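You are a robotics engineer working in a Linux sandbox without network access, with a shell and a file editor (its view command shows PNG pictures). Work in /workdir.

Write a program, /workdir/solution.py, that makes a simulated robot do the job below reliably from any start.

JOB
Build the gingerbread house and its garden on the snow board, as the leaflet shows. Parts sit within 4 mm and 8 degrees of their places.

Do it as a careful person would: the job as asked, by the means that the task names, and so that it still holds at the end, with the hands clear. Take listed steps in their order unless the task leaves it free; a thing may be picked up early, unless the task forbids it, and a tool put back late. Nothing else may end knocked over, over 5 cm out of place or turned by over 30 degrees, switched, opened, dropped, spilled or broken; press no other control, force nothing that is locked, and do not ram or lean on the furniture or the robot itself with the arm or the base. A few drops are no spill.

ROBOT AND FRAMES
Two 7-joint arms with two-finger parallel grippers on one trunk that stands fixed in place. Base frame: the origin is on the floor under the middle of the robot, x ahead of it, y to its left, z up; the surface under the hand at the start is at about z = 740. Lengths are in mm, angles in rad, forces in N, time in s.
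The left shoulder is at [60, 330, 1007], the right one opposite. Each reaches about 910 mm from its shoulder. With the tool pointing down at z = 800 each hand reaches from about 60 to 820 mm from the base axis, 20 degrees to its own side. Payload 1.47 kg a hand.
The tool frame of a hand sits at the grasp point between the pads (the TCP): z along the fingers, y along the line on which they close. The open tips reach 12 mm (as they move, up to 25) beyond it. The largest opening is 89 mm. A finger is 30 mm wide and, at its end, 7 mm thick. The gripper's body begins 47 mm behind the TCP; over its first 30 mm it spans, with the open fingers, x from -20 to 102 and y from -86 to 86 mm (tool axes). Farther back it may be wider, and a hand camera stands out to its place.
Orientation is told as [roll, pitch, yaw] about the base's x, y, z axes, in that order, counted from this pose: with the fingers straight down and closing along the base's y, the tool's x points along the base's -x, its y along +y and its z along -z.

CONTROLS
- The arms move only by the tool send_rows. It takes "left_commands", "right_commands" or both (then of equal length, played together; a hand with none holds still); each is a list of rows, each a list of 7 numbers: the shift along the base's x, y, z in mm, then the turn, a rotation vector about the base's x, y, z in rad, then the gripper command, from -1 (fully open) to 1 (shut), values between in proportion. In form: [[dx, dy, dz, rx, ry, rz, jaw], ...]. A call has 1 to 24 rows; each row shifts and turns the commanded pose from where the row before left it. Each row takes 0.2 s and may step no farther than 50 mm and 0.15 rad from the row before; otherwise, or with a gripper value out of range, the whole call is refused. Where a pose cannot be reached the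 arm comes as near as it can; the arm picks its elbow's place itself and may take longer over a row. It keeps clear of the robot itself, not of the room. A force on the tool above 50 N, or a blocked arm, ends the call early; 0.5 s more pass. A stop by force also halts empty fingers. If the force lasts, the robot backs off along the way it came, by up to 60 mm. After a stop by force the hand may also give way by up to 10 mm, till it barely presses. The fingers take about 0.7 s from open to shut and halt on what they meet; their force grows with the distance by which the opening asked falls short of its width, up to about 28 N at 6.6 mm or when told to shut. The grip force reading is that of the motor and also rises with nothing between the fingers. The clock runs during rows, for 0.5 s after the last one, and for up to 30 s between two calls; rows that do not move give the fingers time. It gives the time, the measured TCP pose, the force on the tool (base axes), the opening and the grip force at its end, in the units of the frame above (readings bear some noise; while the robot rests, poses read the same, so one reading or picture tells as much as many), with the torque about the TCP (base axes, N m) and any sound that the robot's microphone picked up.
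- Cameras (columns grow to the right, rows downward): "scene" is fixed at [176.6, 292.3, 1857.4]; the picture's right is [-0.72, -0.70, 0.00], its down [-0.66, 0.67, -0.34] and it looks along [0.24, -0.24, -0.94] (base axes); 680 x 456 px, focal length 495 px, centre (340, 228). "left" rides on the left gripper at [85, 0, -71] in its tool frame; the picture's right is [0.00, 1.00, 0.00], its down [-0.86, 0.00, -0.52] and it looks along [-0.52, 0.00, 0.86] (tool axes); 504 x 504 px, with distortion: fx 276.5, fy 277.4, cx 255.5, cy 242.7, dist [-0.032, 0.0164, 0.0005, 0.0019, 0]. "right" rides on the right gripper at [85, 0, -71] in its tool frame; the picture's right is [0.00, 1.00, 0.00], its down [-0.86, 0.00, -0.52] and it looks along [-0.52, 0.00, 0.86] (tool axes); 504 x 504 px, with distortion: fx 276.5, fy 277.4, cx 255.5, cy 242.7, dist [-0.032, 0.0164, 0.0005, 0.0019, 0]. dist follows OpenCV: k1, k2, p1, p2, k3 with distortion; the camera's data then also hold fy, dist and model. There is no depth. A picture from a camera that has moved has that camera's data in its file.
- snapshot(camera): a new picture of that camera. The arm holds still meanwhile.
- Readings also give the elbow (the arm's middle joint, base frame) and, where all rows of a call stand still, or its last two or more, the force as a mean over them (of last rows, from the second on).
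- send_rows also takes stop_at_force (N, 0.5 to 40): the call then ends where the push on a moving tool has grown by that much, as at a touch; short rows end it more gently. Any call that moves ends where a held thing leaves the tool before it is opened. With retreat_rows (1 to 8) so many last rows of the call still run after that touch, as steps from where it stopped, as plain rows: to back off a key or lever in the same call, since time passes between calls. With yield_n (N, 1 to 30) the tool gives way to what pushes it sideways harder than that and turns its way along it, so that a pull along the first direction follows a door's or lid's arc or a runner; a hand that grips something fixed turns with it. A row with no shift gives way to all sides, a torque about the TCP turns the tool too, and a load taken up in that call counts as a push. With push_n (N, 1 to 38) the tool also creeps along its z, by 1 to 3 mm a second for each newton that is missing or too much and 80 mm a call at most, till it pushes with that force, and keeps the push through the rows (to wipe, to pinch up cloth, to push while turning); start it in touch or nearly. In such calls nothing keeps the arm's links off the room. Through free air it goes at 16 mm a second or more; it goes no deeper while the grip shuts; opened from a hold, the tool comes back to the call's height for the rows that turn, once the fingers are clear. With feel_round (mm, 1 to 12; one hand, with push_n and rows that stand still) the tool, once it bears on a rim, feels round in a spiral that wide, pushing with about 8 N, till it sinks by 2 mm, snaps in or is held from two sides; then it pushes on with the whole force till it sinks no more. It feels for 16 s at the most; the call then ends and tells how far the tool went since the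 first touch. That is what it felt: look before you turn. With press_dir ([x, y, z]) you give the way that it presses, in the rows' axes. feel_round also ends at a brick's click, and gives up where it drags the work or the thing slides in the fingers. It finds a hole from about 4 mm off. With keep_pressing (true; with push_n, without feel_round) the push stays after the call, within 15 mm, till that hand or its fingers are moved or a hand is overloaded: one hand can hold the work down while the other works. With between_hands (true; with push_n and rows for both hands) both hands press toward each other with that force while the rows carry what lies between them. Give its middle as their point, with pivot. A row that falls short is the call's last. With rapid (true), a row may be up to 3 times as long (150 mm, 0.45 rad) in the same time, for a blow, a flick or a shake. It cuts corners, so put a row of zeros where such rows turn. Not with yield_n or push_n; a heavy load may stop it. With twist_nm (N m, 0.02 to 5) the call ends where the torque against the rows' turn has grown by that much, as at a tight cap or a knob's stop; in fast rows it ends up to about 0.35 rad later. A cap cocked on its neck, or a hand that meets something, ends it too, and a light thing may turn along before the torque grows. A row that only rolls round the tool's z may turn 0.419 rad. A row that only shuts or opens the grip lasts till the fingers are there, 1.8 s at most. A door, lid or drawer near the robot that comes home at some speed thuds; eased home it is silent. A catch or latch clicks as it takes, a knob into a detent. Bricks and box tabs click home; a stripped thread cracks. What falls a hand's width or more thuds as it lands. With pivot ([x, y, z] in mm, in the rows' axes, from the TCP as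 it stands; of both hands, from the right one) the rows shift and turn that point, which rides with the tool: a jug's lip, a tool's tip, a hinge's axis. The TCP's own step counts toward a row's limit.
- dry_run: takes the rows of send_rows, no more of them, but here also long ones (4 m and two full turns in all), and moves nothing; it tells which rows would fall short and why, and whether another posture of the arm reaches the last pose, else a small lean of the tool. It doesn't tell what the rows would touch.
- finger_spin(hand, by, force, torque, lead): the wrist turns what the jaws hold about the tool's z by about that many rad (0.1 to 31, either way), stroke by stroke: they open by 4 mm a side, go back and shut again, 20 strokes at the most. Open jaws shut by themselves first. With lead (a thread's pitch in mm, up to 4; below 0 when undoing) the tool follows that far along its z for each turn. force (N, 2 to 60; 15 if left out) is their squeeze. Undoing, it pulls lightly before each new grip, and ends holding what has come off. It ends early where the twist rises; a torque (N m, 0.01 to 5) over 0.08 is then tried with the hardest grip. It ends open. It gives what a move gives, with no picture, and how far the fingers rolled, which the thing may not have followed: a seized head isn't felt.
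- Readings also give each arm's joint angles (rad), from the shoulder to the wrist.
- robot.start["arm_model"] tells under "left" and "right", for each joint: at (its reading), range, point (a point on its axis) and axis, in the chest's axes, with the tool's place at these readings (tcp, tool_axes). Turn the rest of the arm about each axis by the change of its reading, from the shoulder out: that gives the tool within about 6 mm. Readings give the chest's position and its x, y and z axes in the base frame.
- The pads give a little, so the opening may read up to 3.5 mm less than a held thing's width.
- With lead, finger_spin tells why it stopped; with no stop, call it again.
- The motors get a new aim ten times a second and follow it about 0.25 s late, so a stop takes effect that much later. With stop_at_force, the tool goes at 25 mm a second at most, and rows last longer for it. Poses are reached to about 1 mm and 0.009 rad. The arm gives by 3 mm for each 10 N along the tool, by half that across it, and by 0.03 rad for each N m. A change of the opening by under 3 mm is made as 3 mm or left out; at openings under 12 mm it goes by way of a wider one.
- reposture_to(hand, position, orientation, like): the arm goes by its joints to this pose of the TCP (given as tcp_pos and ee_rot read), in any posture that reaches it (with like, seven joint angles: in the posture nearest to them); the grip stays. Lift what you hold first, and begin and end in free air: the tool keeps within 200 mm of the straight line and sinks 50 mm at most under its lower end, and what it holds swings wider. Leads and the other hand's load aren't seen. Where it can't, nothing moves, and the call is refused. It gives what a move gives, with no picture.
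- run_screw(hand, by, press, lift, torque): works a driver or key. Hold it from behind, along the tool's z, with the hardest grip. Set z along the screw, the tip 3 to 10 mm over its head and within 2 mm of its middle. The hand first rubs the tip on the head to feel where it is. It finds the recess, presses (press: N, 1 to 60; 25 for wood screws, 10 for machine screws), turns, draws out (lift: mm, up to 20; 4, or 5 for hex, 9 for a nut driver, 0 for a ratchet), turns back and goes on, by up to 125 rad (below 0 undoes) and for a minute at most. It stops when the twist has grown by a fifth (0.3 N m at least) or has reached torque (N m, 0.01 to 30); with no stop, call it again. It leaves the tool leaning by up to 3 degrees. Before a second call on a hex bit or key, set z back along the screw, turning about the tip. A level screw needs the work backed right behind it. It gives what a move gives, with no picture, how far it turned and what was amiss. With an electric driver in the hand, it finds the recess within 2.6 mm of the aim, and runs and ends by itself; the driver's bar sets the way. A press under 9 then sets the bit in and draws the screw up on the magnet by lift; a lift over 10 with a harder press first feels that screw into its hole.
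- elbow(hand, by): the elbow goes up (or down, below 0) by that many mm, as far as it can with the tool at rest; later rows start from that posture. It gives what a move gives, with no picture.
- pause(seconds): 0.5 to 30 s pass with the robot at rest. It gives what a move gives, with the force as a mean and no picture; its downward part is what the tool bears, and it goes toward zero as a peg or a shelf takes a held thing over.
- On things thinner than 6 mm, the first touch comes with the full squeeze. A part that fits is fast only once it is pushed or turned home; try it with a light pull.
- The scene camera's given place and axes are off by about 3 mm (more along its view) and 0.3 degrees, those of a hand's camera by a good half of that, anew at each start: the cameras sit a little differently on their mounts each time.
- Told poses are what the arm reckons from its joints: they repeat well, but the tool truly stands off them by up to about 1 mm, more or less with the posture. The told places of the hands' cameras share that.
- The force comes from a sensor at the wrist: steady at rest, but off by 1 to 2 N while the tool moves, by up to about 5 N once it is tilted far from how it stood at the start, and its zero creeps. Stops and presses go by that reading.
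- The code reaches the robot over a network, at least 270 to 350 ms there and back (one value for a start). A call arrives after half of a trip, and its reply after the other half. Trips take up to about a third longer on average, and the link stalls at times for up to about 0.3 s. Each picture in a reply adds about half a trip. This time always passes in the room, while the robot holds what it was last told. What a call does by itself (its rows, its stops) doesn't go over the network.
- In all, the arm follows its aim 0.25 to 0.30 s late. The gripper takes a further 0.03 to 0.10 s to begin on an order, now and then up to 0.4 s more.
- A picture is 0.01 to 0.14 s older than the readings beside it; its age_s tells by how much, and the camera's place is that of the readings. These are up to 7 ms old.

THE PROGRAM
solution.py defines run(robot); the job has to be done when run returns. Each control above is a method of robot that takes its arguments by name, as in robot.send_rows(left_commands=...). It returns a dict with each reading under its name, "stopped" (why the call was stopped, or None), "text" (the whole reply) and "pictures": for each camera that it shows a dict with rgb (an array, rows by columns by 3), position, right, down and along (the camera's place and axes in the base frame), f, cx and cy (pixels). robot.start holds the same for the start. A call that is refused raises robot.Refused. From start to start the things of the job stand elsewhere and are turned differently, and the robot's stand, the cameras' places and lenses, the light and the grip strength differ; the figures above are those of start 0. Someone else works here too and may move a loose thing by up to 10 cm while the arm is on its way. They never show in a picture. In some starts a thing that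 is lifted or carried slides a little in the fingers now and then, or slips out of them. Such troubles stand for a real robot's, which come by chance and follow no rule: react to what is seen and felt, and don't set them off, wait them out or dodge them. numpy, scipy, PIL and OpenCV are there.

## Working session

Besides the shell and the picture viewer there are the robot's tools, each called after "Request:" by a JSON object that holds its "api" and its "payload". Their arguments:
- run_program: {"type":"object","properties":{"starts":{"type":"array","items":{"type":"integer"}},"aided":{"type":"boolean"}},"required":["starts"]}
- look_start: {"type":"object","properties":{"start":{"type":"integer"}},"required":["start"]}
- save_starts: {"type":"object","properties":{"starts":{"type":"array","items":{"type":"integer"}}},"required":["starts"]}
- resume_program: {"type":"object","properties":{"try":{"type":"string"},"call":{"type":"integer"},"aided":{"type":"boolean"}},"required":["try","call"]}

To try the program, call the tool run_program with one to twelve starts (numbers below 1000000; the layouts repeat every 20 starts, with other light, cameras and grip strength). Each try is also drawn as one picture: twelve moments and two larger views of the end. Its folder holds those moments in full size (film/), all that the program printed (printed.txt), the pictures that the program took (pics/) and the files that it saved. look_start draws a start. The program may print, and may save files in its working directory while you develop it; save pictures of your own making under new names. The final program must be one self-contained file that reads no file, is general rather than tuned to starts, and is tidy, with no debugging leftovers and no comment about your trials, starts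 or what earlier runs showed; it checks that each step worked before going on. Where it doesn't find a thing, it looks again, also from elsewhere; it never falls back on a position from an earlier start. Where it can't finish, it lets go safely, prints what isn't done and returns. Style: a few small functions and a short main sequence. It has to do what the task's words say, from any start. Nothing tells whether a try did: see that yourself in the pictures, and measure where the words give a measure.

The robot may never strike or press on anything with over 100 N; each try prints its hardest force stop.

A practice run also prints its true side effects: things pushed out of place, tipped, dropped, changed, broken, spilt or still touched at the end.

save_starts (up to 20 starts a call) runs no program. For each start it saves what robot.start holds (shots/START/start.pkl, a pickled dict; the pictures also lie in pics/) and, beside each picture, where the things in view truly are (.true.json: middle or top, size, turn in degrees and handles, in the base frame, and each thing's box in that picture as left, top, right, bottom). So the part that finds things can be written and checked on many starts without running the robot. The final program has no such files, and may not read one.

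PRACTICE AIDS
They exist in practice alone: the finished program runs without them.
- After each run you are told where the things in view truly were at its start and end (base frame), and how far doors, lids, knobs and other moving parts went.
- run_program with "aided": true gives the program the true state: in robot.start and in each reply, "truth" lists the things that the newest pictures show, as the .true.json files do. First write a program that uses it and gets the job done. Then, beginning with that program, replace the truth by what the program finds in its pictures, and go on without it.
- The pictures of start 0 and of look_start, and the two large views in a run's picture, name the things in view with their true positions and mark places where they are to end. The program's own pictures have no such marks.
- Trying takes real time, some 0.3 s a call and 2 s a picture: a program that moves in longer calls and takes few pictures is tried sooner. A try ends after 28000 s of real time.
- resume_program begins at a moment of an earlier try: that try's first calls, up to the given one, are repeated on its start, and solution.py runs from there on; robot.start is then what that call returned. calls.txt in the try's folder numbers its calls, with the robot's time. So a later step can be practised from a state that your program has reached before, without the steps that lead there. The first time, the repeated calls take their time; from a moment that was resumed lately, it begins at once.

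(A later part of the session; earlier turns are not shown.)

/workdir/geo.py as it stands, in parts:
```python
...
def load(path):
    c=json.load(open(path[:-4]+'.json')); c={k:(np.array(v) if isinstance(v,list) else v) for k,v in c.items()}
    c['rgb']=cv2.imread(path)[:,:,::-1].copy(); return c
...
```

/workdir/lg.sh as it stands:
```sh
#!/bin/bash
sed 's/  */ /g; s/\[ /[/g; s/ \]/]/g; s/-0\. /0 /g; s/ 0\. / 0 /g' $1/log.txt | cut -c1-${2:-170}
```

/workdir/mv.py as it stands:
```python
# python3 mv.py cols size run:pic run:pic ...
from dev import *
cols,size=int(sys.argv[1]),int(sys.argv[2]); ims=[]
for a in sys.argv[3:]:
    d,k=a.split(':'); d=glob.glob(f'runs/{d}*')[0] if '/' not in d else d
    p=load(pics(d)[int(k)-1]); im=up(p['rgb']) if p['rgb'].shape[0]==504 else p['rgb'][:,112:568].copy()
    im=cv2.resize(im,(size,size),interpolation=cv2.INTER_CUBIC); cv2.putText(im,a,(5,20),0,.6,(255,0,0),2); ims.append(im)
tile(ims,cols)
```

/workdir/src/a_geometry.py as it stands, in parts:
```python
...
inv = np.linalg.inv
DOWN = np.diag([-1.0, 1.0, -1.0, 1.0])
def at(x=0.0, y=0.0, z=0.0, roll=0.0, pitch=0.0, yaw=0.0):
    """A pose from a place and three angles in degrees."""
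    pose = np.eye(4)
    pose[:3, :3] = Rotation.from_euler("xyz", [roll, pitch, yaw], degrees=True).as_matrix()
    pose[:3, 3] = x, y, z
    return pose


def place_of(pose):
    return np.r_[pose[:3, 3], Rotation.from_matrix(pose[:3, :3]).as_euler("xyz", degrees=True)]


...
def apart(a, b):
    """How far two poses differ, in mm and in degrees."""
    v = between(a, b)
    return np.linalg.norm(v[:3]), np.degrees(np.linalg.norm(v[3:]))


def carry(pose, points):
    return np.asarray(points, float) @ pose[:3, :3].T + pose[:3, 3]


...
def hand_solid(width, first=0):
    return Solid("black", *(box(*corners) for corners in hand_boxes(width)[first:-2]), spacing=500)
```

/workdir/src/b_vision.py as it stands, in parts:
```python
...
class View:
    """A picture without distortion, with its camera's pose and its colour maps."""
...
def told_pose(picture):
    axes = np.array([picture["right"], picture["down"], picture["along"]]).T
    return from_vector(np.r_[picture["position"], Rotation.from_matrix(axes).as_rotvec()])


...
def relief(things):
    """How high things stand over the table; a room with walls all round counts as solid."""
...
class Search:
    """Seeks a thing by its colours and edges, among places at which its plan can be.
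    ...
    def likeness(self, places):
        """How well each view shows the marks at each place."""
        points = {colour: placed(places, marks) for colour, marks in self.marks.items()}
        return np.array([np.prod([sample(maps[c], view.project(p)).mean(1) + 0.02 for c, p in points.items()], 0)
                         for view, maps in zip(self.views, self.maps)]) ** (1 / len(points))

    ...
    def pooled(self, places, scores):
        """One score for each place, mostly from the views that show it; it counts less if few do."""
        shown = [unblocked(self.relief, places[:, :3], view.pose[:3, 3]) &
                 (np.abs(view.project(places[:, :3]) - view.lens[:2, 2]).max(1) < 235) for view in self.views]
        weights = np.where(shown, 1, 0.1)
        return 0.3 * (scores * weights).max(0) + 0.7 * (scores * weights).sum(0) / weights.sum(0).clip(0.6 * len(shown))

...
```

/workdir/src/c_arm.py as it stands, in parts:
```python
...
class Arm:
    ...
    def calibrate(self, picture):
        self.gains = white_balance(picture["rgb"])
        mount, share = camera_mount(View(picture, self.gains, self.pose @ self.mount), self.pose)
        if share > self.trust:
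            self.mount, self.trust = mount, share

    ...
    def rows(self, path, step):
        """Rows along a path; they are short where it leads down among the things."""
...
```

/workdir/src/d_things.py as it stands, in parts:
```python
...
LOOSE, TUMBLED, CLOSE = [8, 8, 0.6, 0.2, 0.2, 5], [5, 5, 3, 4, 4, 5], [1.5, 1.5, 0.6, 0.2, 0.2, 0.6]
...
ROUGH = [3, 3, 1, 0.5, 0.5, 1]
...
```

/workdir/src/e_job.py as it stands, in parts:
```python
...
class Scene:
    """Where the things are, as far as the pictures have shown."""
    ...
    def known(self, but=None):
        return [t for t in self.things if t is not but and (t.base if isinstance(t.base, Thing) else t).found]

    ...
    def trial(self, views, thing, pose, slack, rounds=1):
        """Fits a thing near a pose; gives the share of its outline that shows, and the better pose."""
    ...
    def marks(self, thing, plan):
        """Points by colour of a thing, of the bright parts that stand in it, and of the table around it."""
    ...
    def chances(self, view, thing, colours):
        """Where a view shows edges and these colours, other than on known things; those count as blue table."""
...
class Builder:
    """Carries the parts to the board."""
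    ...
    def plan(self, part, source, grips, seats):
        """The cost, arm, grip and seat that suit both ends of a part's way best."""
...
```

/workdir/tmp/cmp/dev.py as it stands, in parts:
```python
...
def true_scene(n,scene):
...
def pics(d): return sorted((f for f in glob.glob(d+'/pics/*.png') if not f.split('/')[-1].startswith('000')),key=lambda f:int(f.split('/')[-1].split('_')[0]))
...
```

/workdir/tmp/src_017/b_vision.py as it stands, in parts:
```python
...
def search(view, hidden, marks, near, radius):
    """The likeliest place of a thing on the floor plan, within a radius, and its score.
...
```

View /workdir/tmp/a.png

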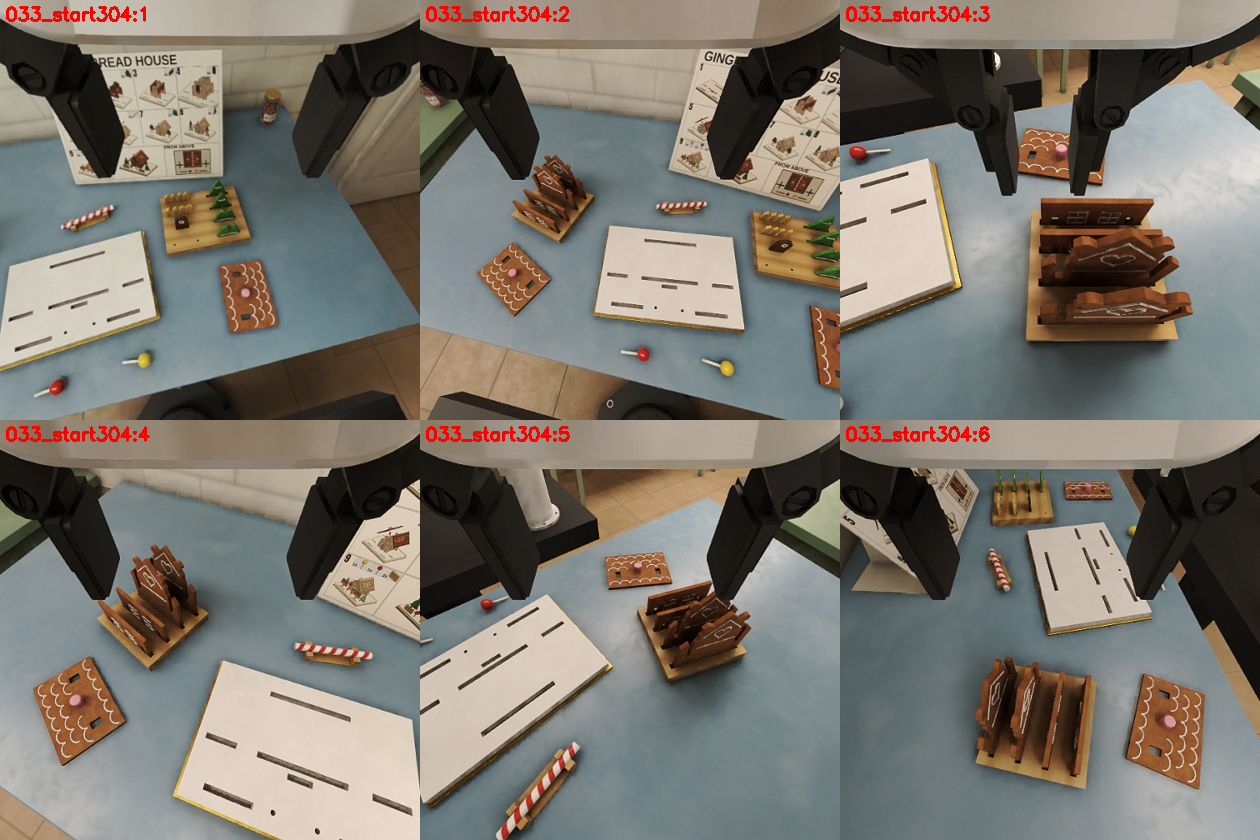

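```bash
cd /workdir && export OMP_NUM_THREADS=1 && sed -i "/os.environ\['NOLOG'\]='0'/d" t55.py && timeout 500 python3 t55.py 033_start304 6 2>&1 | cut -c1-200 | grep -v "find \(red\|yell\|roof\|cand\|leaf\|snow\|gard\)"; cat t6.py
```

```text
  LOOK 1 right [ 374.9 -170.1 1179.7  179.8    0.2  168. ] gains [0.96 0.99 1.06] trust 0.93
  LOOK 2 left [ 376.3  170.4 1179.5  180.     0.2 -168. ] gains [0.93 1.   1.08] trust 0.93
[   0.0 c0 p2]    found snow board None [470.4  91.7 759.3   0.2   0.1 -84.5] 0.77 
[   0.0 c0 p2]    find wall rack None [585.5 406.2 758.    0.    0.  163.3] like [0.02 0.79] sharp [1.] shares [0.   0.73] -> 0.41 
[   0.0 c0 p2]    find wall rack None [585.7 406.1 758.   -0.   -0.   74. ] like [0.02 0.74] sharp [1.] shares [0.   0.54] -> 0.26 
[   0.0 c0 p2]    find wall rack None [ 583.7  405.4  757.9    0.    -0.  -106.4] like [0.02 0.71] sharp [1.] shares [0.   0.85] -> 0.38 
[   0.0 c0 p2]    find wall rack None [584.2 406.8 758.   -0.   -0.  -16.3] like [0.02 0.75] sharp [1.] shares [0.   0.53] -> 0.26 
[   0.0 c0 p2]    find wall rack None [602.5 394.2 758.   -0.    0.  144.8] like [0.03 0.73] sharp [1.] shares [0.   0.39] -> 0.19 
[   0.0 c0 p2]    find wall rack None [ 583.7  405.4  758.     0.1   -0.  -106.4] like [0.02 0.71] sharp [1.] shares [0.   0.85] -> 0.38 
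[   0.0 c0 p2]    find wall rack None [584.  406.7 758.   -0.    0.  -16.5] like [0.02 0.74] sharp [1.] shares [0.  0.5] -> 0.24 
[   0.0 c0 p2]    find wall rack None [586.  404.9 757.9   0.    0.   73.1] like [0.02 0.73] sharp [1.] shares [0.  0.5] -> 0.23 
[   0.0 c0 p2]    found wall rack None [585.5 406.2 758.    0.    0.  163.3] 0.41 
[   0.0 c0 p2]    found garden rack None [ 591.5 -204.   756.9   -0.1   -0.2  -90.4] 0.40 
[   0.0 c0 p2]    found leaflet None [752.6 -81.  740.1  -0.1  -0.1 -98.3] 0.47 
[   0.0 c0 p2]    found roof panel None [ 385.8 -258.6  740.1   -0.1    0.    -4.1] 0.60 true: -
[   0.0 c0 p2]    found roof panel None [ 390.6  430.1  740.1   -0.     0.1 -117.6] 0.53 true: -
[   0.0 c0 p2]    found candy stick None [651.9  81.2 757.8   0.   -0.  106.2] 0.42 true: -
[   0.0 c0 p2]    found red lollipop None [300.9 120.2 750.7   0.   78.  -84.4] 0.77 true: -
[   0.0 c0 p2]    found yellow lollipop None [309.8 -34.1 750.6   0.   78.  -96.7] 0.83 true: -
[   0.0 c0 p2] == gable
[   0.0 c0 p2]   plan gable: left cost 0.26 grip 0 goal [  0.  68. -12.   0.   0. 180.]
  LOOK 3 left [566.6 353.  939.1 179.9  -0.5 -16.7] gains [0.93 1.   1.08] trust 0.93
[   0.0 c0 p3]    fit wall rack d [ 2.8 -1.2  0.2  0.  -0.1 -0.2] share 0.29 n 806 
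[   0.0 c0 p3]    fit wall rack d [ 3.3 -1.1 -0.1 -0.1  0.  -0.4] share 0.32 n 806 
[   0.0 c0 p3]    find wall rack None [582.6 408.3 757.9  -0.1   0.1 163. ] like [0.74] sharp [1.] shares [0.31] -> 0.17 
[   0.0 c0 p3]    find wall rack None [582.1 406.  758.1   0.1   0.1  73.5] like [0.71] sharp [1.] shares [0.34] -> 0.09 
[   0.0 c0 p3]    find wall rack None [ 582.9  407.1  757.9    0.3   -0.1 -107. ] like [0.71] sharp [1.] shares [0.79] -> 0.20 
[   0.0 c0 p3]    find wall rack None [582.8 408.2 758.    0.2   0.1 -17.1] like [0.69] sharp [1.] shares [0.3] -> 0.07 
[   0.0 c0 p3]    find wall rack None [572.6 414.5 757.9   0.    0.1 -10.7] like [0.65] sharp [1.] shares [0.2] -> 0.04 
[   0.0 c0 p3]    find wall rack None [582.8 408.3 758.1   0.4   0.  -17.1] like [0.69] sharp [1.] shares [0.3] -> 0.07 
[   0.0 c0 p3]    find wall rack None [581.7 406.1 758.1   0.5  -0.   73.5] like [0.7] sharp [1.] shares [0.37] -> 0.09 
[   0.0 c0 p3]    find wall rack None [582.6 408.  757.8   0.2  -0.  162.9] like [0.73] sharp [1.] shares [0.34] -> 0.18 
[   0.0 c0 p3]    found wall rack None [ 582.9  407.1  757.9    0.3   -0.1 -107. ] 0.20 
[   0.0 c0 p3] == gable
[   0.0 c0 p3]   plan gable: left cost 0.26 grip 0 goal [  0.  68. -12.   0.   0. 180.]
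  LOOK 4 left [ 467.6  240.4 1039.9  179.8   -0.  -155. ] gains [0.93 1.   1.08] trust 0.93
[   0.0 c0 p4]    fit wall rack d [ 1.   1.   0.  -0.   0.   0.1] share 0.83 n 473 
[   0.0 c0 p4]    fit gable d [ 0.1  0.1  0.   0.  -0.   0.1] share 1.00 n 49 true: -
[   0.0 c0 p4]    grip 0.8 width 0.9142857142857146 force 0.0
[   0.0 c0 p4]    grip 1.5 width 0.2142857142857144 force 0.0
[   0.0 c0 p4]    grip 2.2 width -0.48571428571428577 force 0.0
[   0.0 c0 p4]    grip 3.0 width -1.2857142857142856 force 0.0
[   0.0 c0 p4]    grip 3.8 width -2.0857142857142854 force 0.0
[   0.0 c0 p4]    FAIL transfer the fingers missed it 0.0 -2.0857142857142854
Trouble with the gable: the fingers missed it
[   0.0 c0 p4]    FAIL the fingers missed it true: -
[   0.0 c0 p4] == gable
  LOOK 5 left [ 632.4  228.7 1040.  -179.9   -0.1  -35.3] gains [0.94 1.   1.07] trust 0.93
  LOOK 6 left [ 573.9  395.3 1040.   179.8    0.2   84.8] gains [0.96 1.   1.05] trust 0.93
from dev import *
import dev
quiet=len(sys.argv)<2 or sys.argv[1]=='q'
scores=[]
def lg(*a,level=1):
    if a[0].startswith('   found'): scores.append(a[0].split()[-1])
    if not quiet: print(*a)
dev.log=lg
for n in (map(int,[a for a in sys.argv[1:] if a!='q']) if len(sys.argv)>1 else range(100,110)):
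    vs=survey_views(f'runs/012_start{n}'); sc=Scene(); tr=Scene(); true_scene(n,tr); t=time.process_time(); out=[]
    for th,tt in zip(sc.things,tr.things):
        if not th.found:
            ok=sc.find(vs,th,(520,0),650)
            cands=[q for q in tr.things if q.name==tt.name]
            d=min((apart(th.pose,q.pose) for q in cands))
            out.append(f"{th.name[:4]} {'' if ok else 'MISS '}"+(f"{d[0]:.0f}/{d[1]:.0f}" if th.name not in('leaflet','candy stick') else str(vec(th.pose)[[0,1,5]].round()))+' '+scores[-1])
    print(n,' | '.join(out),f'{time.process_time()-t:.0f}s',flush=True)
```

```bash
cd /workdir && export OMP_NUM_THREADS=1 && cat > t56.py <<'E'
# like/share of the four quarter turns of board and racks in the survey pictures of many runs
from dev import *
import dev
dev.log=lambda *a,**k:None
class R(Fake):
    Refused=ValueError
def views_of(d):
    b=Builder(R(int(d.split('start')[1]))); out=[]
    for f in pics(d)[:2]:
        s=b.arms['right' in f.split('/')[-1]]; p=load(f); tool=told_pose(p)@inv(s.mount)
        s.pose=at(375,170*s.sign,1180,yaw=12*s.sign)@DOWN
        if apart(tool,s.pose)[0]>15: return None
        s.pose=tool; s.calibrate(p); v=View(p,s.gains,s.pose@s.mount); v.hand=hand_solid(89),s.pose; out.append(v)
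    return out
if __name__=='__main__':
  res={}
  for d in sorted(glob.glob('runs/02[5-9]_*')+glob.glob('runs/03*'))[int(sys.argv[1])::2]:
    n=int(d.split('start')[1]); vs=views_of(d)
    if not vs: continue
    sc=Scene(); tr=Scene(); true_scene(n,tr)
    for k in range(3):
        th=sc.things[k]; start=th.local; plan=at(*carry(start,th.points).mean(0)); marks=sc.marks(th,plan)
        body=np.hstack([s.edges for s in th.solids])[:,::5]@start[:3,:3].T
        S=Search(vs,[sc.chances(v,th,marks) for v in vs],marks,plan[2,3],body,relief(sc.known(but=th)),th.sway); th.found=True; rows=[]
        for yaw in (0,90,180,270):
            pose=sc.trial(vs,th,tr.things[k].local@at(yaw=yaw),LOOSE,rounds=2)[1]
            shares=np.array([sc.trial([v],th,pose,np.minimum(LOOSE,ROUGH))[:1] for v in vs]); place=place_of(pose@inv(start)@plan)[None]; like=S.likeness(place)
            rows.append([S.pooled(place,like**a*shares**b)[0] for a,b in ((2,1),(2,2),(1,1),(1,2),(0,1))])
            if yaw==0: good=pose
        th.local=good; res[n,k]=np.array(rows)
    pickle.dump(res,open(f'tmp/q{sys.argv[1]}.pkl','wb'))
E
(timeout 420 python3 t56.py 0 > tmp/o1.txt 2>&1 &) ; (timeout 420 python3 t56.py 1 > tmp/o2.txt 2>&1 &) ; ls runs/033_start311/pics/*.png | wc -l; grep -n snapshot runs/033_start311/calls.txt | awk '{printf "%d:%s ", NR, $2}'
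```

```text
200
1:10.1 2:22.9 3:66.7 4:85.6 5:102.3 6:123.8 7:135.2 8:154.3 9:171.3 10:192.6 11:205.3 12:227.9 13:234.2 14:260.8 15:276.7 16:300.0 17:306.3 18:331.7 19:344.7 20:372.8 21:389.3 22:413.8 23:427.8 24:453.9 25:460.6 26:480.3 27:491.0 28:522.9 29:531.6 30:541.9 31:566.1 32:592.5 33:599.2 34:619.3 35:637.3 36:654.8 37:661.0 38:679.4 39:698.2 40:720.3 41:736.5 42:756.8 43:774.0 44:794.7 45:811.0 46:831.1 47:844.8 48:863.7 49:870.0 50:891.3 51:904.9 52:925.5 53:931.7 54:952.9 55:967.4 56:988.6 57:1005.4 58:1028.1 59:1044.4 60:1064.7 61:1078.2 62:1099.5 63:1115.6 64:1146.1 65:1159.3 66:1168.1 67:1195.6 68:1215.3 69:1228.6 70:1242.5 71:1266.3 72:1289.2 73:1307.5 74:1315.7 75:1324.8 76:1347.7 77:1360.7 78:1373.9 79:1382.2 80:1402.2 81:1414.8 82:1436.7 83:1445.5 84:1462.7 85:1475.5 86:1488.9 87:1507.7 88:1517.9 89:1526.7 90:1568.2 91:1584.5 92:1601.6 93:1610.6 94:1627.9 95:1641.2 96:1660.1 97:1668.8 98:1681.4 99:1736.9 100:1747.2 101:1755.6 102:1791.8 103:1803.5 104:1811.9 105:1833.0 106:1846.6 107:1865.6 108:1874.0 109:1885.2 110:1939.9 111:1948.3 112:1957.5 113:1996.7 114:2010.3 115:2019.3 116:2083.4 117:2092.6 118:2109.9 119:2124.0 120:2137.3 121:2156.3 122:2165.2 123:2175.8 124:2213.4 125:2230.6 126:2239.6 127:2256.6 128:2272.3 129:2292.3 130:2302.8 131:2314.5 132:2371.9 133:2380.7 134:2389.4 135:2426.4 136:2439.1 137:2447.6 138:2469.5 139:2483.2 140:2502.3 141:2510.7 142:2522.1 143:2588.7 144:2599.1 145:2608.3 146:2633.1 147:2648.4 148:2667.8 149:2679.1 150:2689.4 151:2707.4 152:2719.5 153:2729.9 154:2747.1 155:2760.6 156:2773.8 157:2792.1 158:2800.4 159:2809.1 160:2880.3 161:2897.6 162:2906.6 163:2923.0 164:2938.7 165:2957.3 166:2967.8 167:2979.6 168:2994.7 169:3008.3 170:3027.3 171:3037.6 172:3046.0 173:3083.4 174:3096.2 175:3106.5 176:3133.5 177:3149.0 178:3157.6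 179:3170.2 180:3211.4 181:3245.6 182:3253.9 183:3263.1 184:3287.1 185:3300.8 186:3321.8 187:3333.1 188:3341.4 189:3367.6 190:3387.4 191:3396.6 192:3413.8 193:3426.3 194:3439.6 195:3456.4 196:3464.7 197:3473.4 
```

View /workdir/runs/033_start311/film.png

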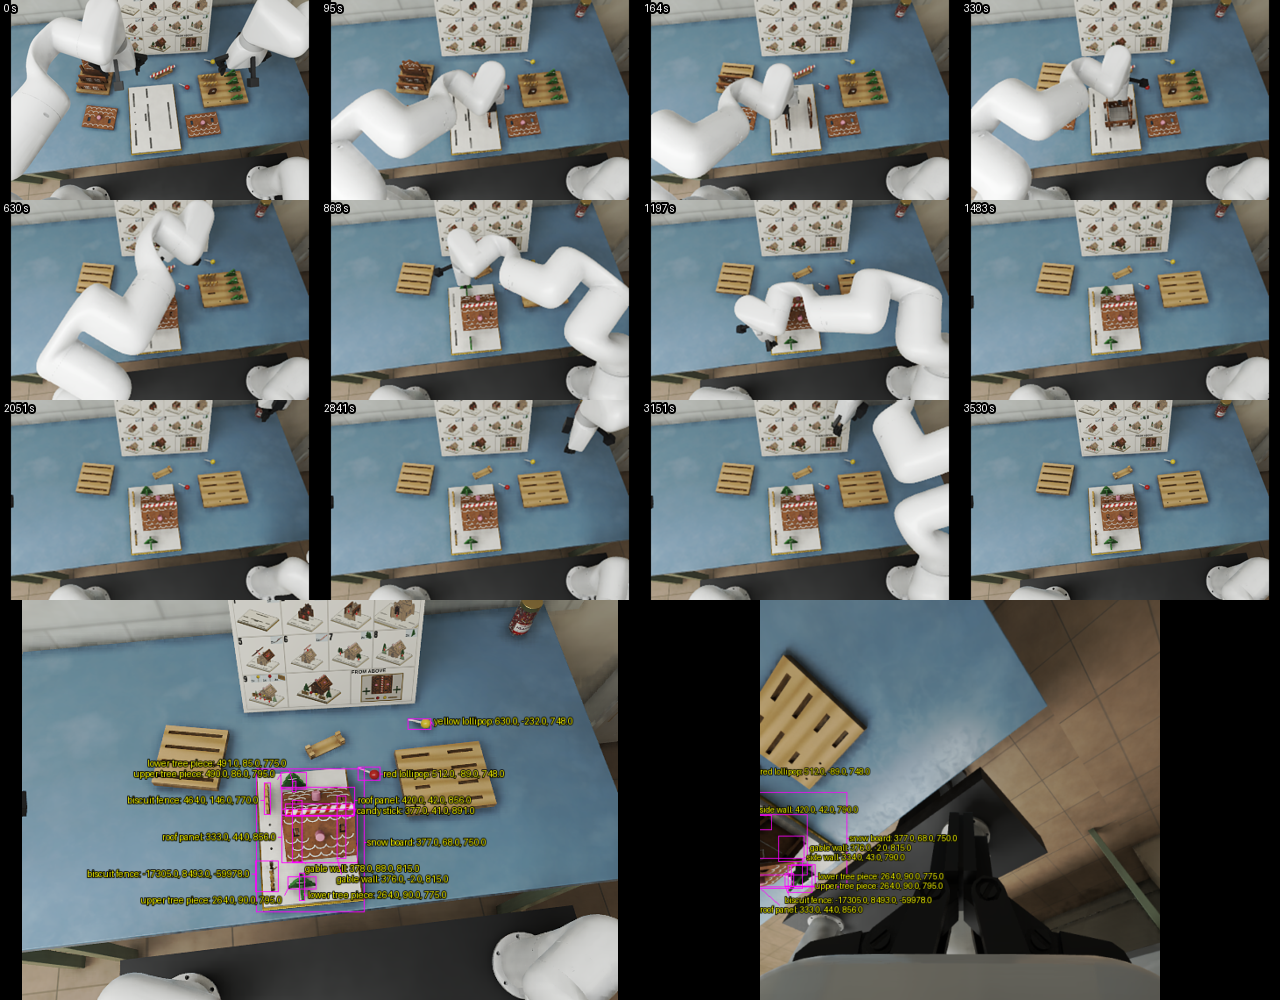

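```bash
cd /workdir && export OMP_NUM_THREADS=1 && NOLOG=0 python3 mv.py 4 330 033_start311:{63,64,65,66,67,68,69,70,71,72,73,74} >/dev/null; awk '$2>1110 && $2<1295 {printf "%s:%s:%s ", $1,$2,substr($4,1,4)}' runs/033_start311/calls.txt; ls runs/033_start311/pics | grep png | sed -n 66,77p | tr '\n' ' '
```

```text
502:1113.9:send 503:1115.2:paus 504:1115.6:snap 505:1117.8:send 506:1122.1:send 507:1125.2:send 508:1126.2:send 509:1130.0:send 510:1130.3:dry_ 511:1136.1:send 512:1137.8:send 513:1139.5:send 514:1139.9:dry_ 515:1144.4:send 516:1145.7:paus 517:1146.1:snap 518:1147.5:send 519:1147.8:dry_ 520:1153.5:send 521:1157.7:send 522:1159.0:paus 523:1159.3:snap 524:1160.8:send 525:1161.1:dry_ 526:1166.4:send 527:1167.8:paus 528:1168.1:snap 529:1179.7:dry_ 530:1183.8:send 531:1185.1:send 532:1185.5:dry_ 533:1191.2:send 534:1193.9:send 535:1195.3:paus 536:1195.6:snap 537:1197.2:send 538:1200.8:send 539:1201.2:dry_ 540:1207.1:send 541:1208.6:send 542:1209.7:send 543:1210.1:dry_ 544:1213.6:send 545:1214.9:paus 546:1215.3:snap 547:1216.7:send 548:1217.1:dry_ 549:1222.8:send 550:1226.9:send 551:1228.2:paus 552:1228.6:snap 553:1230.0:send 554:1230.4:dry_ 555:1236.1:send 556:1240.8:send 557:1242.2:paus 558:1242.5:snap 559:1250.9:dry_ 560:1254.6:send 561:1255.7:send 562:1256.0:dry_ 563:1261.8:send 564:1264.7:send 565:1266.0:paus 566:1266.3:snap 567:1266.9:dry_ 568:1272.3:send 569:1273.4:send 570:1273.8:dry_ 571:1279.4:send 572:1285.2:send 573:1287.5:send 574:1288.8:paus 575:1289.2:snap 576:1294.7:dry_ 1326_right.png 1332_right.png 1338_right.png 1358_right.png 1363_right.png 1368_right.png 1375_right.png 137_left.png 1382_left.png 1391_right.png 1397_right.png 1402_right.png 
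```

View /workdir/tmp/a.png

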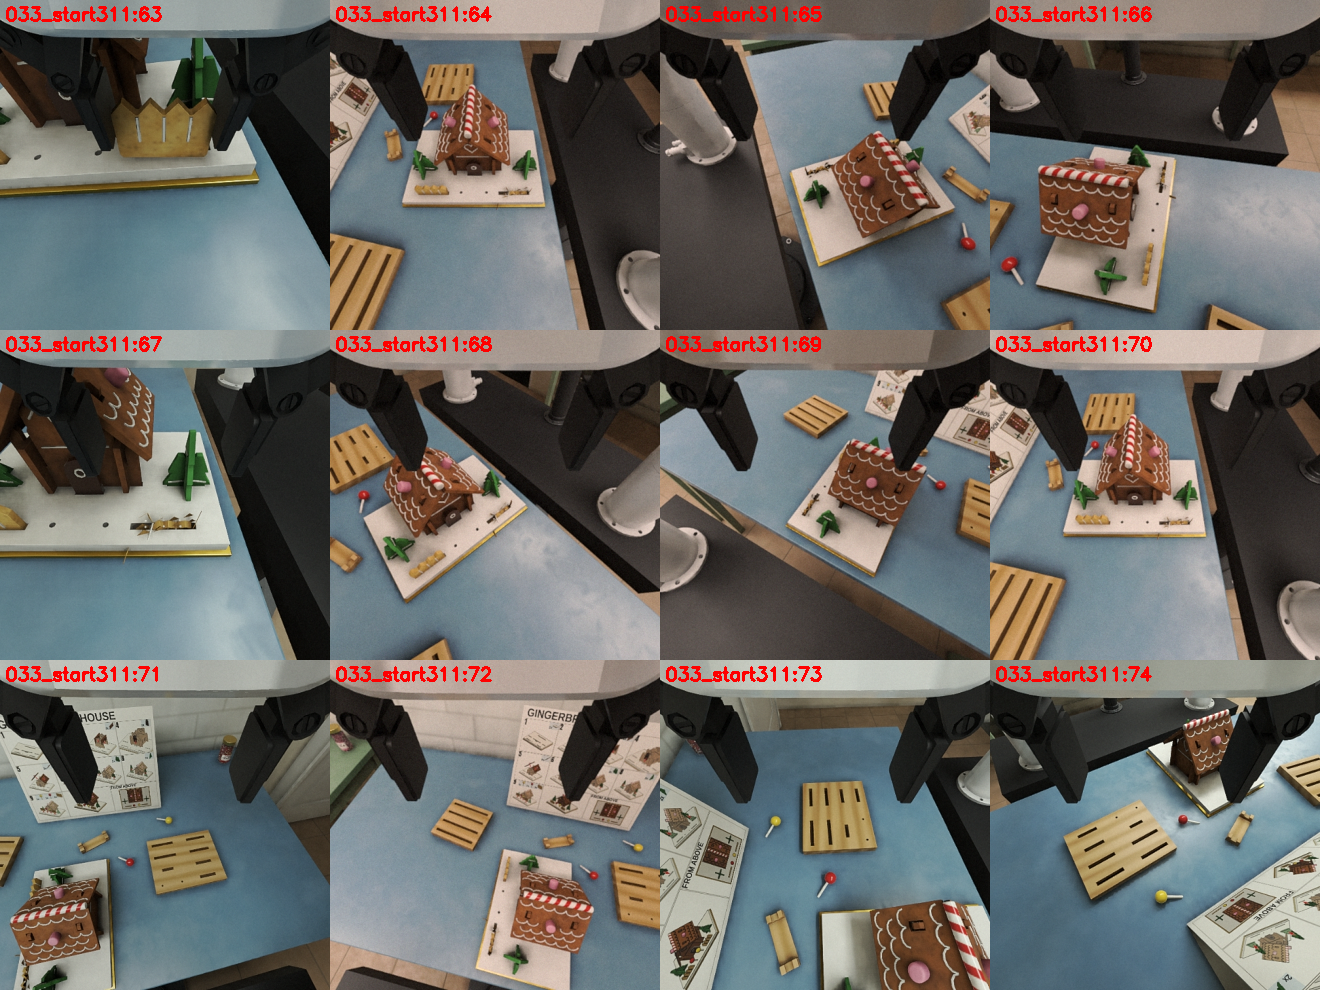

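```bash
cd /workdir && export OMP_NUM_THREADS=1 && cat > t57.py <<'E'
import glob,re,numpy as np
rows=[];G=[]
for d in sorted(glob.glob('runs/02[5-9]_*')+glob.glob('runs/03[0-2]_*')):
    part=None
    for l in open(d+'/log.txt'):
        if '== ' in l: part=l.split('== ')[1].strip()
        if part!='fence': continue
        m=re.search(r'grip ([\d.]+) width ([\d.]+) force ([\d.]+)',l)
        if m: G.append([float(x) for x in m.groups()])
        m=re.search(r'pinch ([\d.]+) width',l)
        if m: pinch=float(m[1])
        m=re.search(r'(slide|upright|push|touch).*\[(.*?)\] F \[(.*?)\]',l)
        if m: rows.append((m[1],pinch,np.linalg.norm([float(x) for x in m[3].split()]),float(m[2].split()[0]),d))
G=np.array(G); print('grips',len(G),np.unique(G[:,0],return_counts=True),'force pct',np.percentile(G[:,2],[0,5,25,50,75,95,100]))
for k in('touch','slide','upright','push'):
    r=np.array([x[1:4] for x in rows if x[0]==k]); print(k,len(r),'pinch',np.percentile(r[:,0],[0,50,95,100]),'F',np.percentile(r[:,1],[5,50,95,100]).round(1),'x',np.percentile(r[:,2],[0,5,50,95,100]))
E
python3 t57.py; ./lg.sh runs/031_start271 150 | awk '/== fence/{c++} c>=2' | head -18; cat tmp/o1.txt tmp/o2.txt; python3 - <<'E'
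import pickle,numpy as np
R={}
for i in(0,1): R.update(pickle.load(open(f'/workdir/tmp/q{i}.pkl','rb')))
for k in range(3):
    r=np.array([v for (n,j),v in R.items() if j==k]); ratio=r[:,0]/r[:,1:].max(1)
    print(k,len(r),'ratio min',ratio.min(0).round(2),'5%',np.percentile(ratio,5,axis=0).round(2),'med',np.median(ratio,0).round(2),'score min',r[:,0].min(0).round(2))
E
```

```text
grips 178 (array([0.8, 1.5, 2.2]), array([156,  16,   6])) force pct [ 0.     6.88  10.025 11.    13.175 15.7   16.3  ]
touch 525 pinch [ 8.4 11.2 16.1 16.2] F [0.4 0.9 2.1 3. ] x [-1.8  -0.6   0.    0.58  1.  ]
slide 120 pinch [ 8.4  11.4  15.91 16.2 ] F [0.5 1.1 1.9 2.9] x [-5.1   -4.205 -1.55   4.2    4.6  ]
upright 120 pinch [ 8.4  11.4  15.91 16.2 ] F [0.4 1.2 2.7 3.3] x [-2.7   -1.205  0.2    1.4    3.1  ]
push 133 pinch [ 8.4  11.4  16.14 16.2 ] F [0.4 1.  2.3 3.1] x [-2.   -1.1   0.3   1.28  2.7 ]
[971.0 c439 p54] == fence
[971.0 c439 p54] plan fence: right cost 0.83 grip 1 goal [85. -82. -12. 0 0. 180.]
[984.4 c445 p55] fit garden rack d [-0.3 0 0.2 0.1 0.1 -0.1] share 0.94 n 232 
[984.4 c445 p55] fit fence d [0. 0.1 0 -0.1 0 -0.] share 0.81 n 70 true: [0.7 0.4 0.7] yaw 0 tilt 0/0
[993.9 c450 p55] grip 0.8 width 64.0 force 10.8
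[1005.4 c456 p56] fit snow board d [-0.6 -0.3 -0.3 0.1 0 0.] share 1.00 n 423 
[1005.4 c456 p56] hand fence pinch 10.4 width 64.0 true: [0.3 -0.3 0.5] yaw -1 tilt 5/5
[1020.7 c460 p56] touch (0, -8) at [-0.3 -8.5 -0.9] F [0.2 0.4 0.1]
[1022.1 c462 p57] fit snow board d [0.4 0.1 -0.3 0 0 -0.] share 0.86 n 288 
[1022.1 c462 p57] gauge [-0.6 -8.6 -0.6] true: [0.9 0.4 1.4] yaw -0 tilt 5/5
[1022.1 c462 p57] foot [0 -0.4 0.] 0.96
[1027.5 c464 p57] touch [0. 0.] at [-0.3 -0.2 -0.2] F [0.1 0.3 -0.6]
[1033.7 c466 p57] touch [0. 0.75] at [-0.5 0.4 -3.8] F [0.1 0.6 -0.6]
[1036.5 c467 p57] slide [3.6 0.9 -3.8] F [1.3 0.4 0.]
[1038.2 c468 p57] upright [-0.4 -0.5 8. 0.4 -0.5 -0.1] F [1.2 0.4 0.]
[1040.5 c469 p57] push [-0.3 -0.2 0.2 0.4 -0.5 -0.2] F [0.3 0.3 0.6]
[1046.7 c474 p58] fit snow board d [-0.2 0 -0.1 -0.1 0.1 0.] share 1.00 n 490 
[1046.7 c474 p58] fit fence d [-0.6 0.1 0.4 0.3 0 0.] share 0.97 n 69 true: [0.4 -0.8 0.6] yaw 0 tilt 0/0
0 12 ratio min [1.27 1.81 1.35 1.93 1.43] 5% [1.27 1.82 1.35 1.94 1.44] med [1.36 2.07 1.45 2.21 1.54] score min [0.72 0.62 0.78 0.67 0.86]
1 12 ratio min [1.   1.27 1.13 1.42 1.23] 5% [1.03 1.33 1.15 1.47 1.23] med [1.26 1.8  1.34 1.89 1.43] score min [0.32 0.23 0.45 0.33 0.64]
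2 12 ratio min [4.67 9.43 3.04 6.07 1.52] 5% [ 5.3  11.58  3.37  7.29  1.55] med [ 7.41 19.88  4.44  9.81  1.69] score min [0.32 0.26 0.48 0.39 0.73]
```

```bash
cd /workdir && awk '$2>1076 && $2<1116 {printf "%s:%s:%s ", $1,$2,substr($4,1,4)}' runs/033_start311/calls.txt; cat > solution.py <<'E'
import numpy as np
JAW = float(np.interp(64 - 0.8 - 13 / 4.2, [0, 7.9, 22, 44.8, 66.8, 88.7], [0.975, 0.8, 0.5, 0, -0.5, -1]))
def show(r):
    print(r["t"], r["right_tcp_pos"], r["right_ee_rot"], "F", r["right_contact_force"], "T", r["right_wrist_torque"], r["right_gripper_width"], r["right_gripper_force"], r["stopped"])
def run(robot):
    print(robot.start["text"][:700]); show(robot.start)
    robot.snapshot(camera="right")
    for i in range(13):
        r = robot.send_rows(right_commands=[[-0.577, 0.01, 0.03, 0, 0, 0, JAW]]); show(r)
        if abs(r["right_contact_force"][0] - robot.start["right_contact_force"][0]) > 9 or r["right_gripper_force"] < 1: break
    print(r["text"][-300:])
    robot.snapshot(camera="right")
E
```

```text
485:1076.6:send 486:1077.9:paus 487:1078.2:snap 488:1080.5:send 489:1083.2:send 490:1084.8:send 491:1086.1:send 492:1087.6:send 493:1089.7:send 494:1090.1:dry_ 495:1096.0:send 496:1097.8:send 497:1099.2:paus 498:1099.5:snap 499:1101.5:send 500:1103.4:send 501:1109.2:send 502:1113.9:send 503:1115.2:paus 504:1115.6:snap 
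```

Request:
{"api": "resume_program", "payload": {"try": "033_start311", "call": 506}}

```text
start 311: the program ran to its end; ended at 1133 s after 10 calls; force stops 0; side effects: gh fence1 broken; picture: runs/034_start311/film.png
truly, at the start (base frame, mm): snow board middle [377.0, 68.0, 750.0], turned 179.0 degrees; gable wall middle [615.0, 310.0, 814.0], turned -102.0 degrees; gable wall middle [653.0, 302.0, 814.0], turned -102.0 degrees; chocolate door panel middle [456.0, -204.0, 777.0], turned -90.0 degrees; lower tree piece middle [416.0, -309.0, 774.0], turned -90.0 degrees; lower tree piece middle [456.0, -309.0, 774.0], turned -90.0 degrees; biscuit fence middle [496.0, -204.0, 769.0], turned -90.0 degrees; biscuit fence middle [536.0, -205.0, 769.0], turned -90.0 degrees; side wall middle [541.0, 326.0, 777.0], turned -102.0 degrees; roof panel middle [406.0, 300.0, 751.0], turned 77.0 degrees; upper tree piece middle [496.0, -309.0, 781.0], turned -90.0 degrees; side wall middle [578.0, 318.0, 777.0], turned -102.0 degrees; roof panel middle [322.0, -140.0, 751.0], turned -89.0 degrees; upper tree piece middle [536.0, -310.0, 781.0], turned -90.0 degrees; red lollipop middle [512.0, -89.0, 748.0], turned -41.0 degrees; yellow lollipop middle [630.0, -232.0, 748.0], turned -33.0 degrees
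truly, at the end (base frame, mm): snow board middle [377.0, 68.0, 750.0], turned 179.0 degrees; gable wall middle [378.0, 88.0, 815.0], turned 179.0 degrees; gable wall middle [376.0, -2.0, 815.0], turned 179.0 degrees; chocolate door panel middle [377.0, 101.0, 778.0], turned 179.0 degrees; lower tree piece middle [491.0, 85.0, 775.0], turned 179.0 degrees; lower tree piece middle [264.0, 90.0, 775.0], turned -1.0 degrees; biscuit fence middle [464.0, 146.0, 770.0], turned -1.0 degrees; biscuit fence middle [-17305.0, 8493.0, -59978.0], turned -1.0 degrees; side wall middle [420.0, 42.0, 790.0], turned 89.0 degrees; roof panel middle [333.0, 44.0, 856.0], turned -91.0 degrees; upper tree piece middle [490.0, 86.0, 795.0], turned -91.0 degrees; side wall middle [334.0, 43.0, 790.0], turned 89.0 degrees; roof panel middle [420.0, 42.0, 856.0], turned 89.0 degrees; upper tree piece middle [264.0, 90.0, 795.0], turned -91.0 degrees; red lollipop middle [512.0, -89.0, 748.0], turned -41.0 degrees; yellow lollipop middle [630.0, -232.0, 748.0], turned -33.0 degrees
t: 1122.1
left_tcp_pos: [300.4, 519.4, 1099.4]
left_ee_rot: [0.001, 0.0, -2.965]
left_contact_force: [-0.1, -0.3, 0.4]
left_wrist_torque: [0.03, 0.0, 0.0]
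left_gripper_width: 21.2
left_gripper_force: 0.0
left_joint angles: [0.618, -0.956, -0.71, 2.133, -0.578, 1.789, 0.192]
left_elbow: [-96.9, 482.9, 1208.0]
right_tcp_pos: [293.9, 153.3, 798.4]
right_ee_rot: [0.096, -0.147, -1.606]
right_contact_force: [-0.6, 0.2, 0.7]
right_wrist_torque: [0.0, -0.09, 0.01]
right_gripper_width: 64.0
right_gripper_force: 15.6
right_joint angles: [1.021, 0.517, 0.168, 1.84, -0.284, 0.915, -0.185]
right_elbow: [152.0, -164.0, 1236.0]
right joints allow a turn about the tool's z of: [4.014, -3.316]
chest positio
1122.1 [293.9, 153.3, 798.4] [0.096, -0.147, -1.606] F [-0.6, 0.2, 0.7] T [0.0, -0.09, 0.01] 64.0 15.6 None
1123.7 [293.9, 153.3, 798.4] [0.096, -0.147, -1.606] F [-0.6, 0.3, 0.7] T [-0.01, -0.09, 0.01] 64.0 16.2 None
1124.8 [292.7, 153.4, 798.1] [0.096, -0.147, -1.604] F [-0.6, 0.3, 0.6] T [-0.04, -0.07, 0.0] 64.0 16.2 None
1126.0 [291.6, 153.7, 798.2] [0.096, -0.147, -1.604] F [-0.5, 0.1, 0.6] T [0.01, -0.07, 0.0] 64.0 16.5 None
1127.0 [291.8, 153.7, 798.3] [0.096, -0.147, -1.606] F [-0.4, 0.2, 0.6] T [-0.01, -0.05, 0.0] 64.0 15.9 None
1128.2 [290.4, 153.8, 798.1] [0.096, -0.147, -1.604] F [-0.7, 0.1, 0.6] T [0.01, -0.09, 0.01] 64.0 15.9 None
1129.3 [290.6, 153.8, 798.1] [0.096, -0.147, -1.606] F [-0.5, 0.1, 0.5] T [0.01, -0.06, 0.0] 64.0 16.1 None
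1130.4 [289.8, 153.7, 798.1] [0.096, -0.147, -1.606] F [-0.4, 0.2, 0.7] T [0.0, -0.05, -0.01] 64.0 15.6 None
1131.9 [288.7, 153.9, 798.2] [0.087, -0.154, -1.595] F [-0.3, 0.2, 0.6] T [-0.02, -0.04, 0.0] 57.6 0.0 stopped in row 1 (right hand): the held thing left the tool; the commanded pose is now the measured one
0, -163.1, 1235.9]
right joints allow a turn about the tool's z of: [4.014, -3.316]
chest position: [-0.1, 0.1, 1007.1]
chest axes: [[1.0, 0.0, 0.0], [0.0, 1.0, 0.0], [0.0, 0.0, 1.0]]
heard: crash
stopped in row 1 (right hand): the held thing left the tool; the commanded pose is now the measured one
```

```bash
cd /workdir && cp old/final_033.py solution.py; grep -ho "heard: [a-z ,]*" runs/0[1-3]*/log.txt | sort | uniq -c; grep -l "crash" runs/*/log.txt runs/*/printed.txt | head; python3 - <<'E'
import glob,re,numpy as np,collections
G=collections.defaultdict(list)
for d in sorted(glob.glob('/workdir/runs/02[5-9]_*')+glob.glob('/workdir/runs/03[0-2]_*')):
    for l in open(d+'/log.txt'):
        if '== ' in l: part=l.split('== ')[1].strip().split()[-1]
        m=re.search(r'grip 0.8 width ([\d.]+) force ([\d.]+)',l)
        if m and float(m[2])>1: G[part].append(float(m[2]))
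for k,v in G.items(): print(k,len(v),np.percentile(v,[0,5,25,50,75,90,100]).round(1))
import pickle
R={}
for i in(0,1): R.update(pickle.load(open(f'/workdir/tmp/q{i}.pkl','rb')))
for k in range(3):
    r=np.array([v for (n,j),v in R.items() if j==k]); ratio=r[:,0]/r[:,1:].max(1)
    print(k,len(r),'ratio min',ratio.min(0).round(2),'5%',np.percentile(ratio,5,axis=0).round(2),'med',np.median(ratio,0).round(2),'score min',r[:,0].min(0).round(2))
E
```

```text
     37 heard: thud
      4 heard: thud, thud
      2 heard: thud, thud, thud
      2 heard: thud, thud, thud, thud
runs/034_start311/printed.txt
gable 230 [ 4.9  5.8 11.3 22.3 26.  26.3 27.1]
wall 206 [ 5.4  8.4 11.7 24.  26.6 26.9 28.5]
door 66 [10.5 10.9 12.9 13.7 16.  16.6 18.2]
panel 152 [2.4 2.9 3.4 3.6 3.9 4.3 8.7]
stick 68 [ 2.8  3.4  4.9  9.9 11.2 11.4 12.3]
tree 286 [ 1.9  8.6 12.7 23.1 25.1 25.4 27.6]
fence 154 [ 1.1  8.6 10.1 11.1 13.4 15.1 16.3]
lollipop 186 [ 1.5  7.8  9.3 10.2 11.8 12.7 14.8]
0 108 ratio min [1.24 1.77 1.33 1.91 1.43] 5% [1.27 1.83 1.35 1.95 1.44] med [1.36 2.1  1.45 2.26 1.56] score min [0.58 0.53 0.72 0.66 0.86]
1 108 ratio min [0.94 1.11 1.05 1.25 1.16] 5% [1.03 1.32 1.15 1.44 1.24] med [1.22 1.76 1.33 1.93 1.43] score min [0.28 0.22 0.44 0.33 0.64]
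2 108 ratio min [3.72 6.28 2.5  4.08 1.45] 5% [4.59 8.88 2.91 5.46 1.52] med [ 7.14 18.12  4.24  9.39  1.7 ] score min [0.27 0.2  0.42 0.31 0.65]
```

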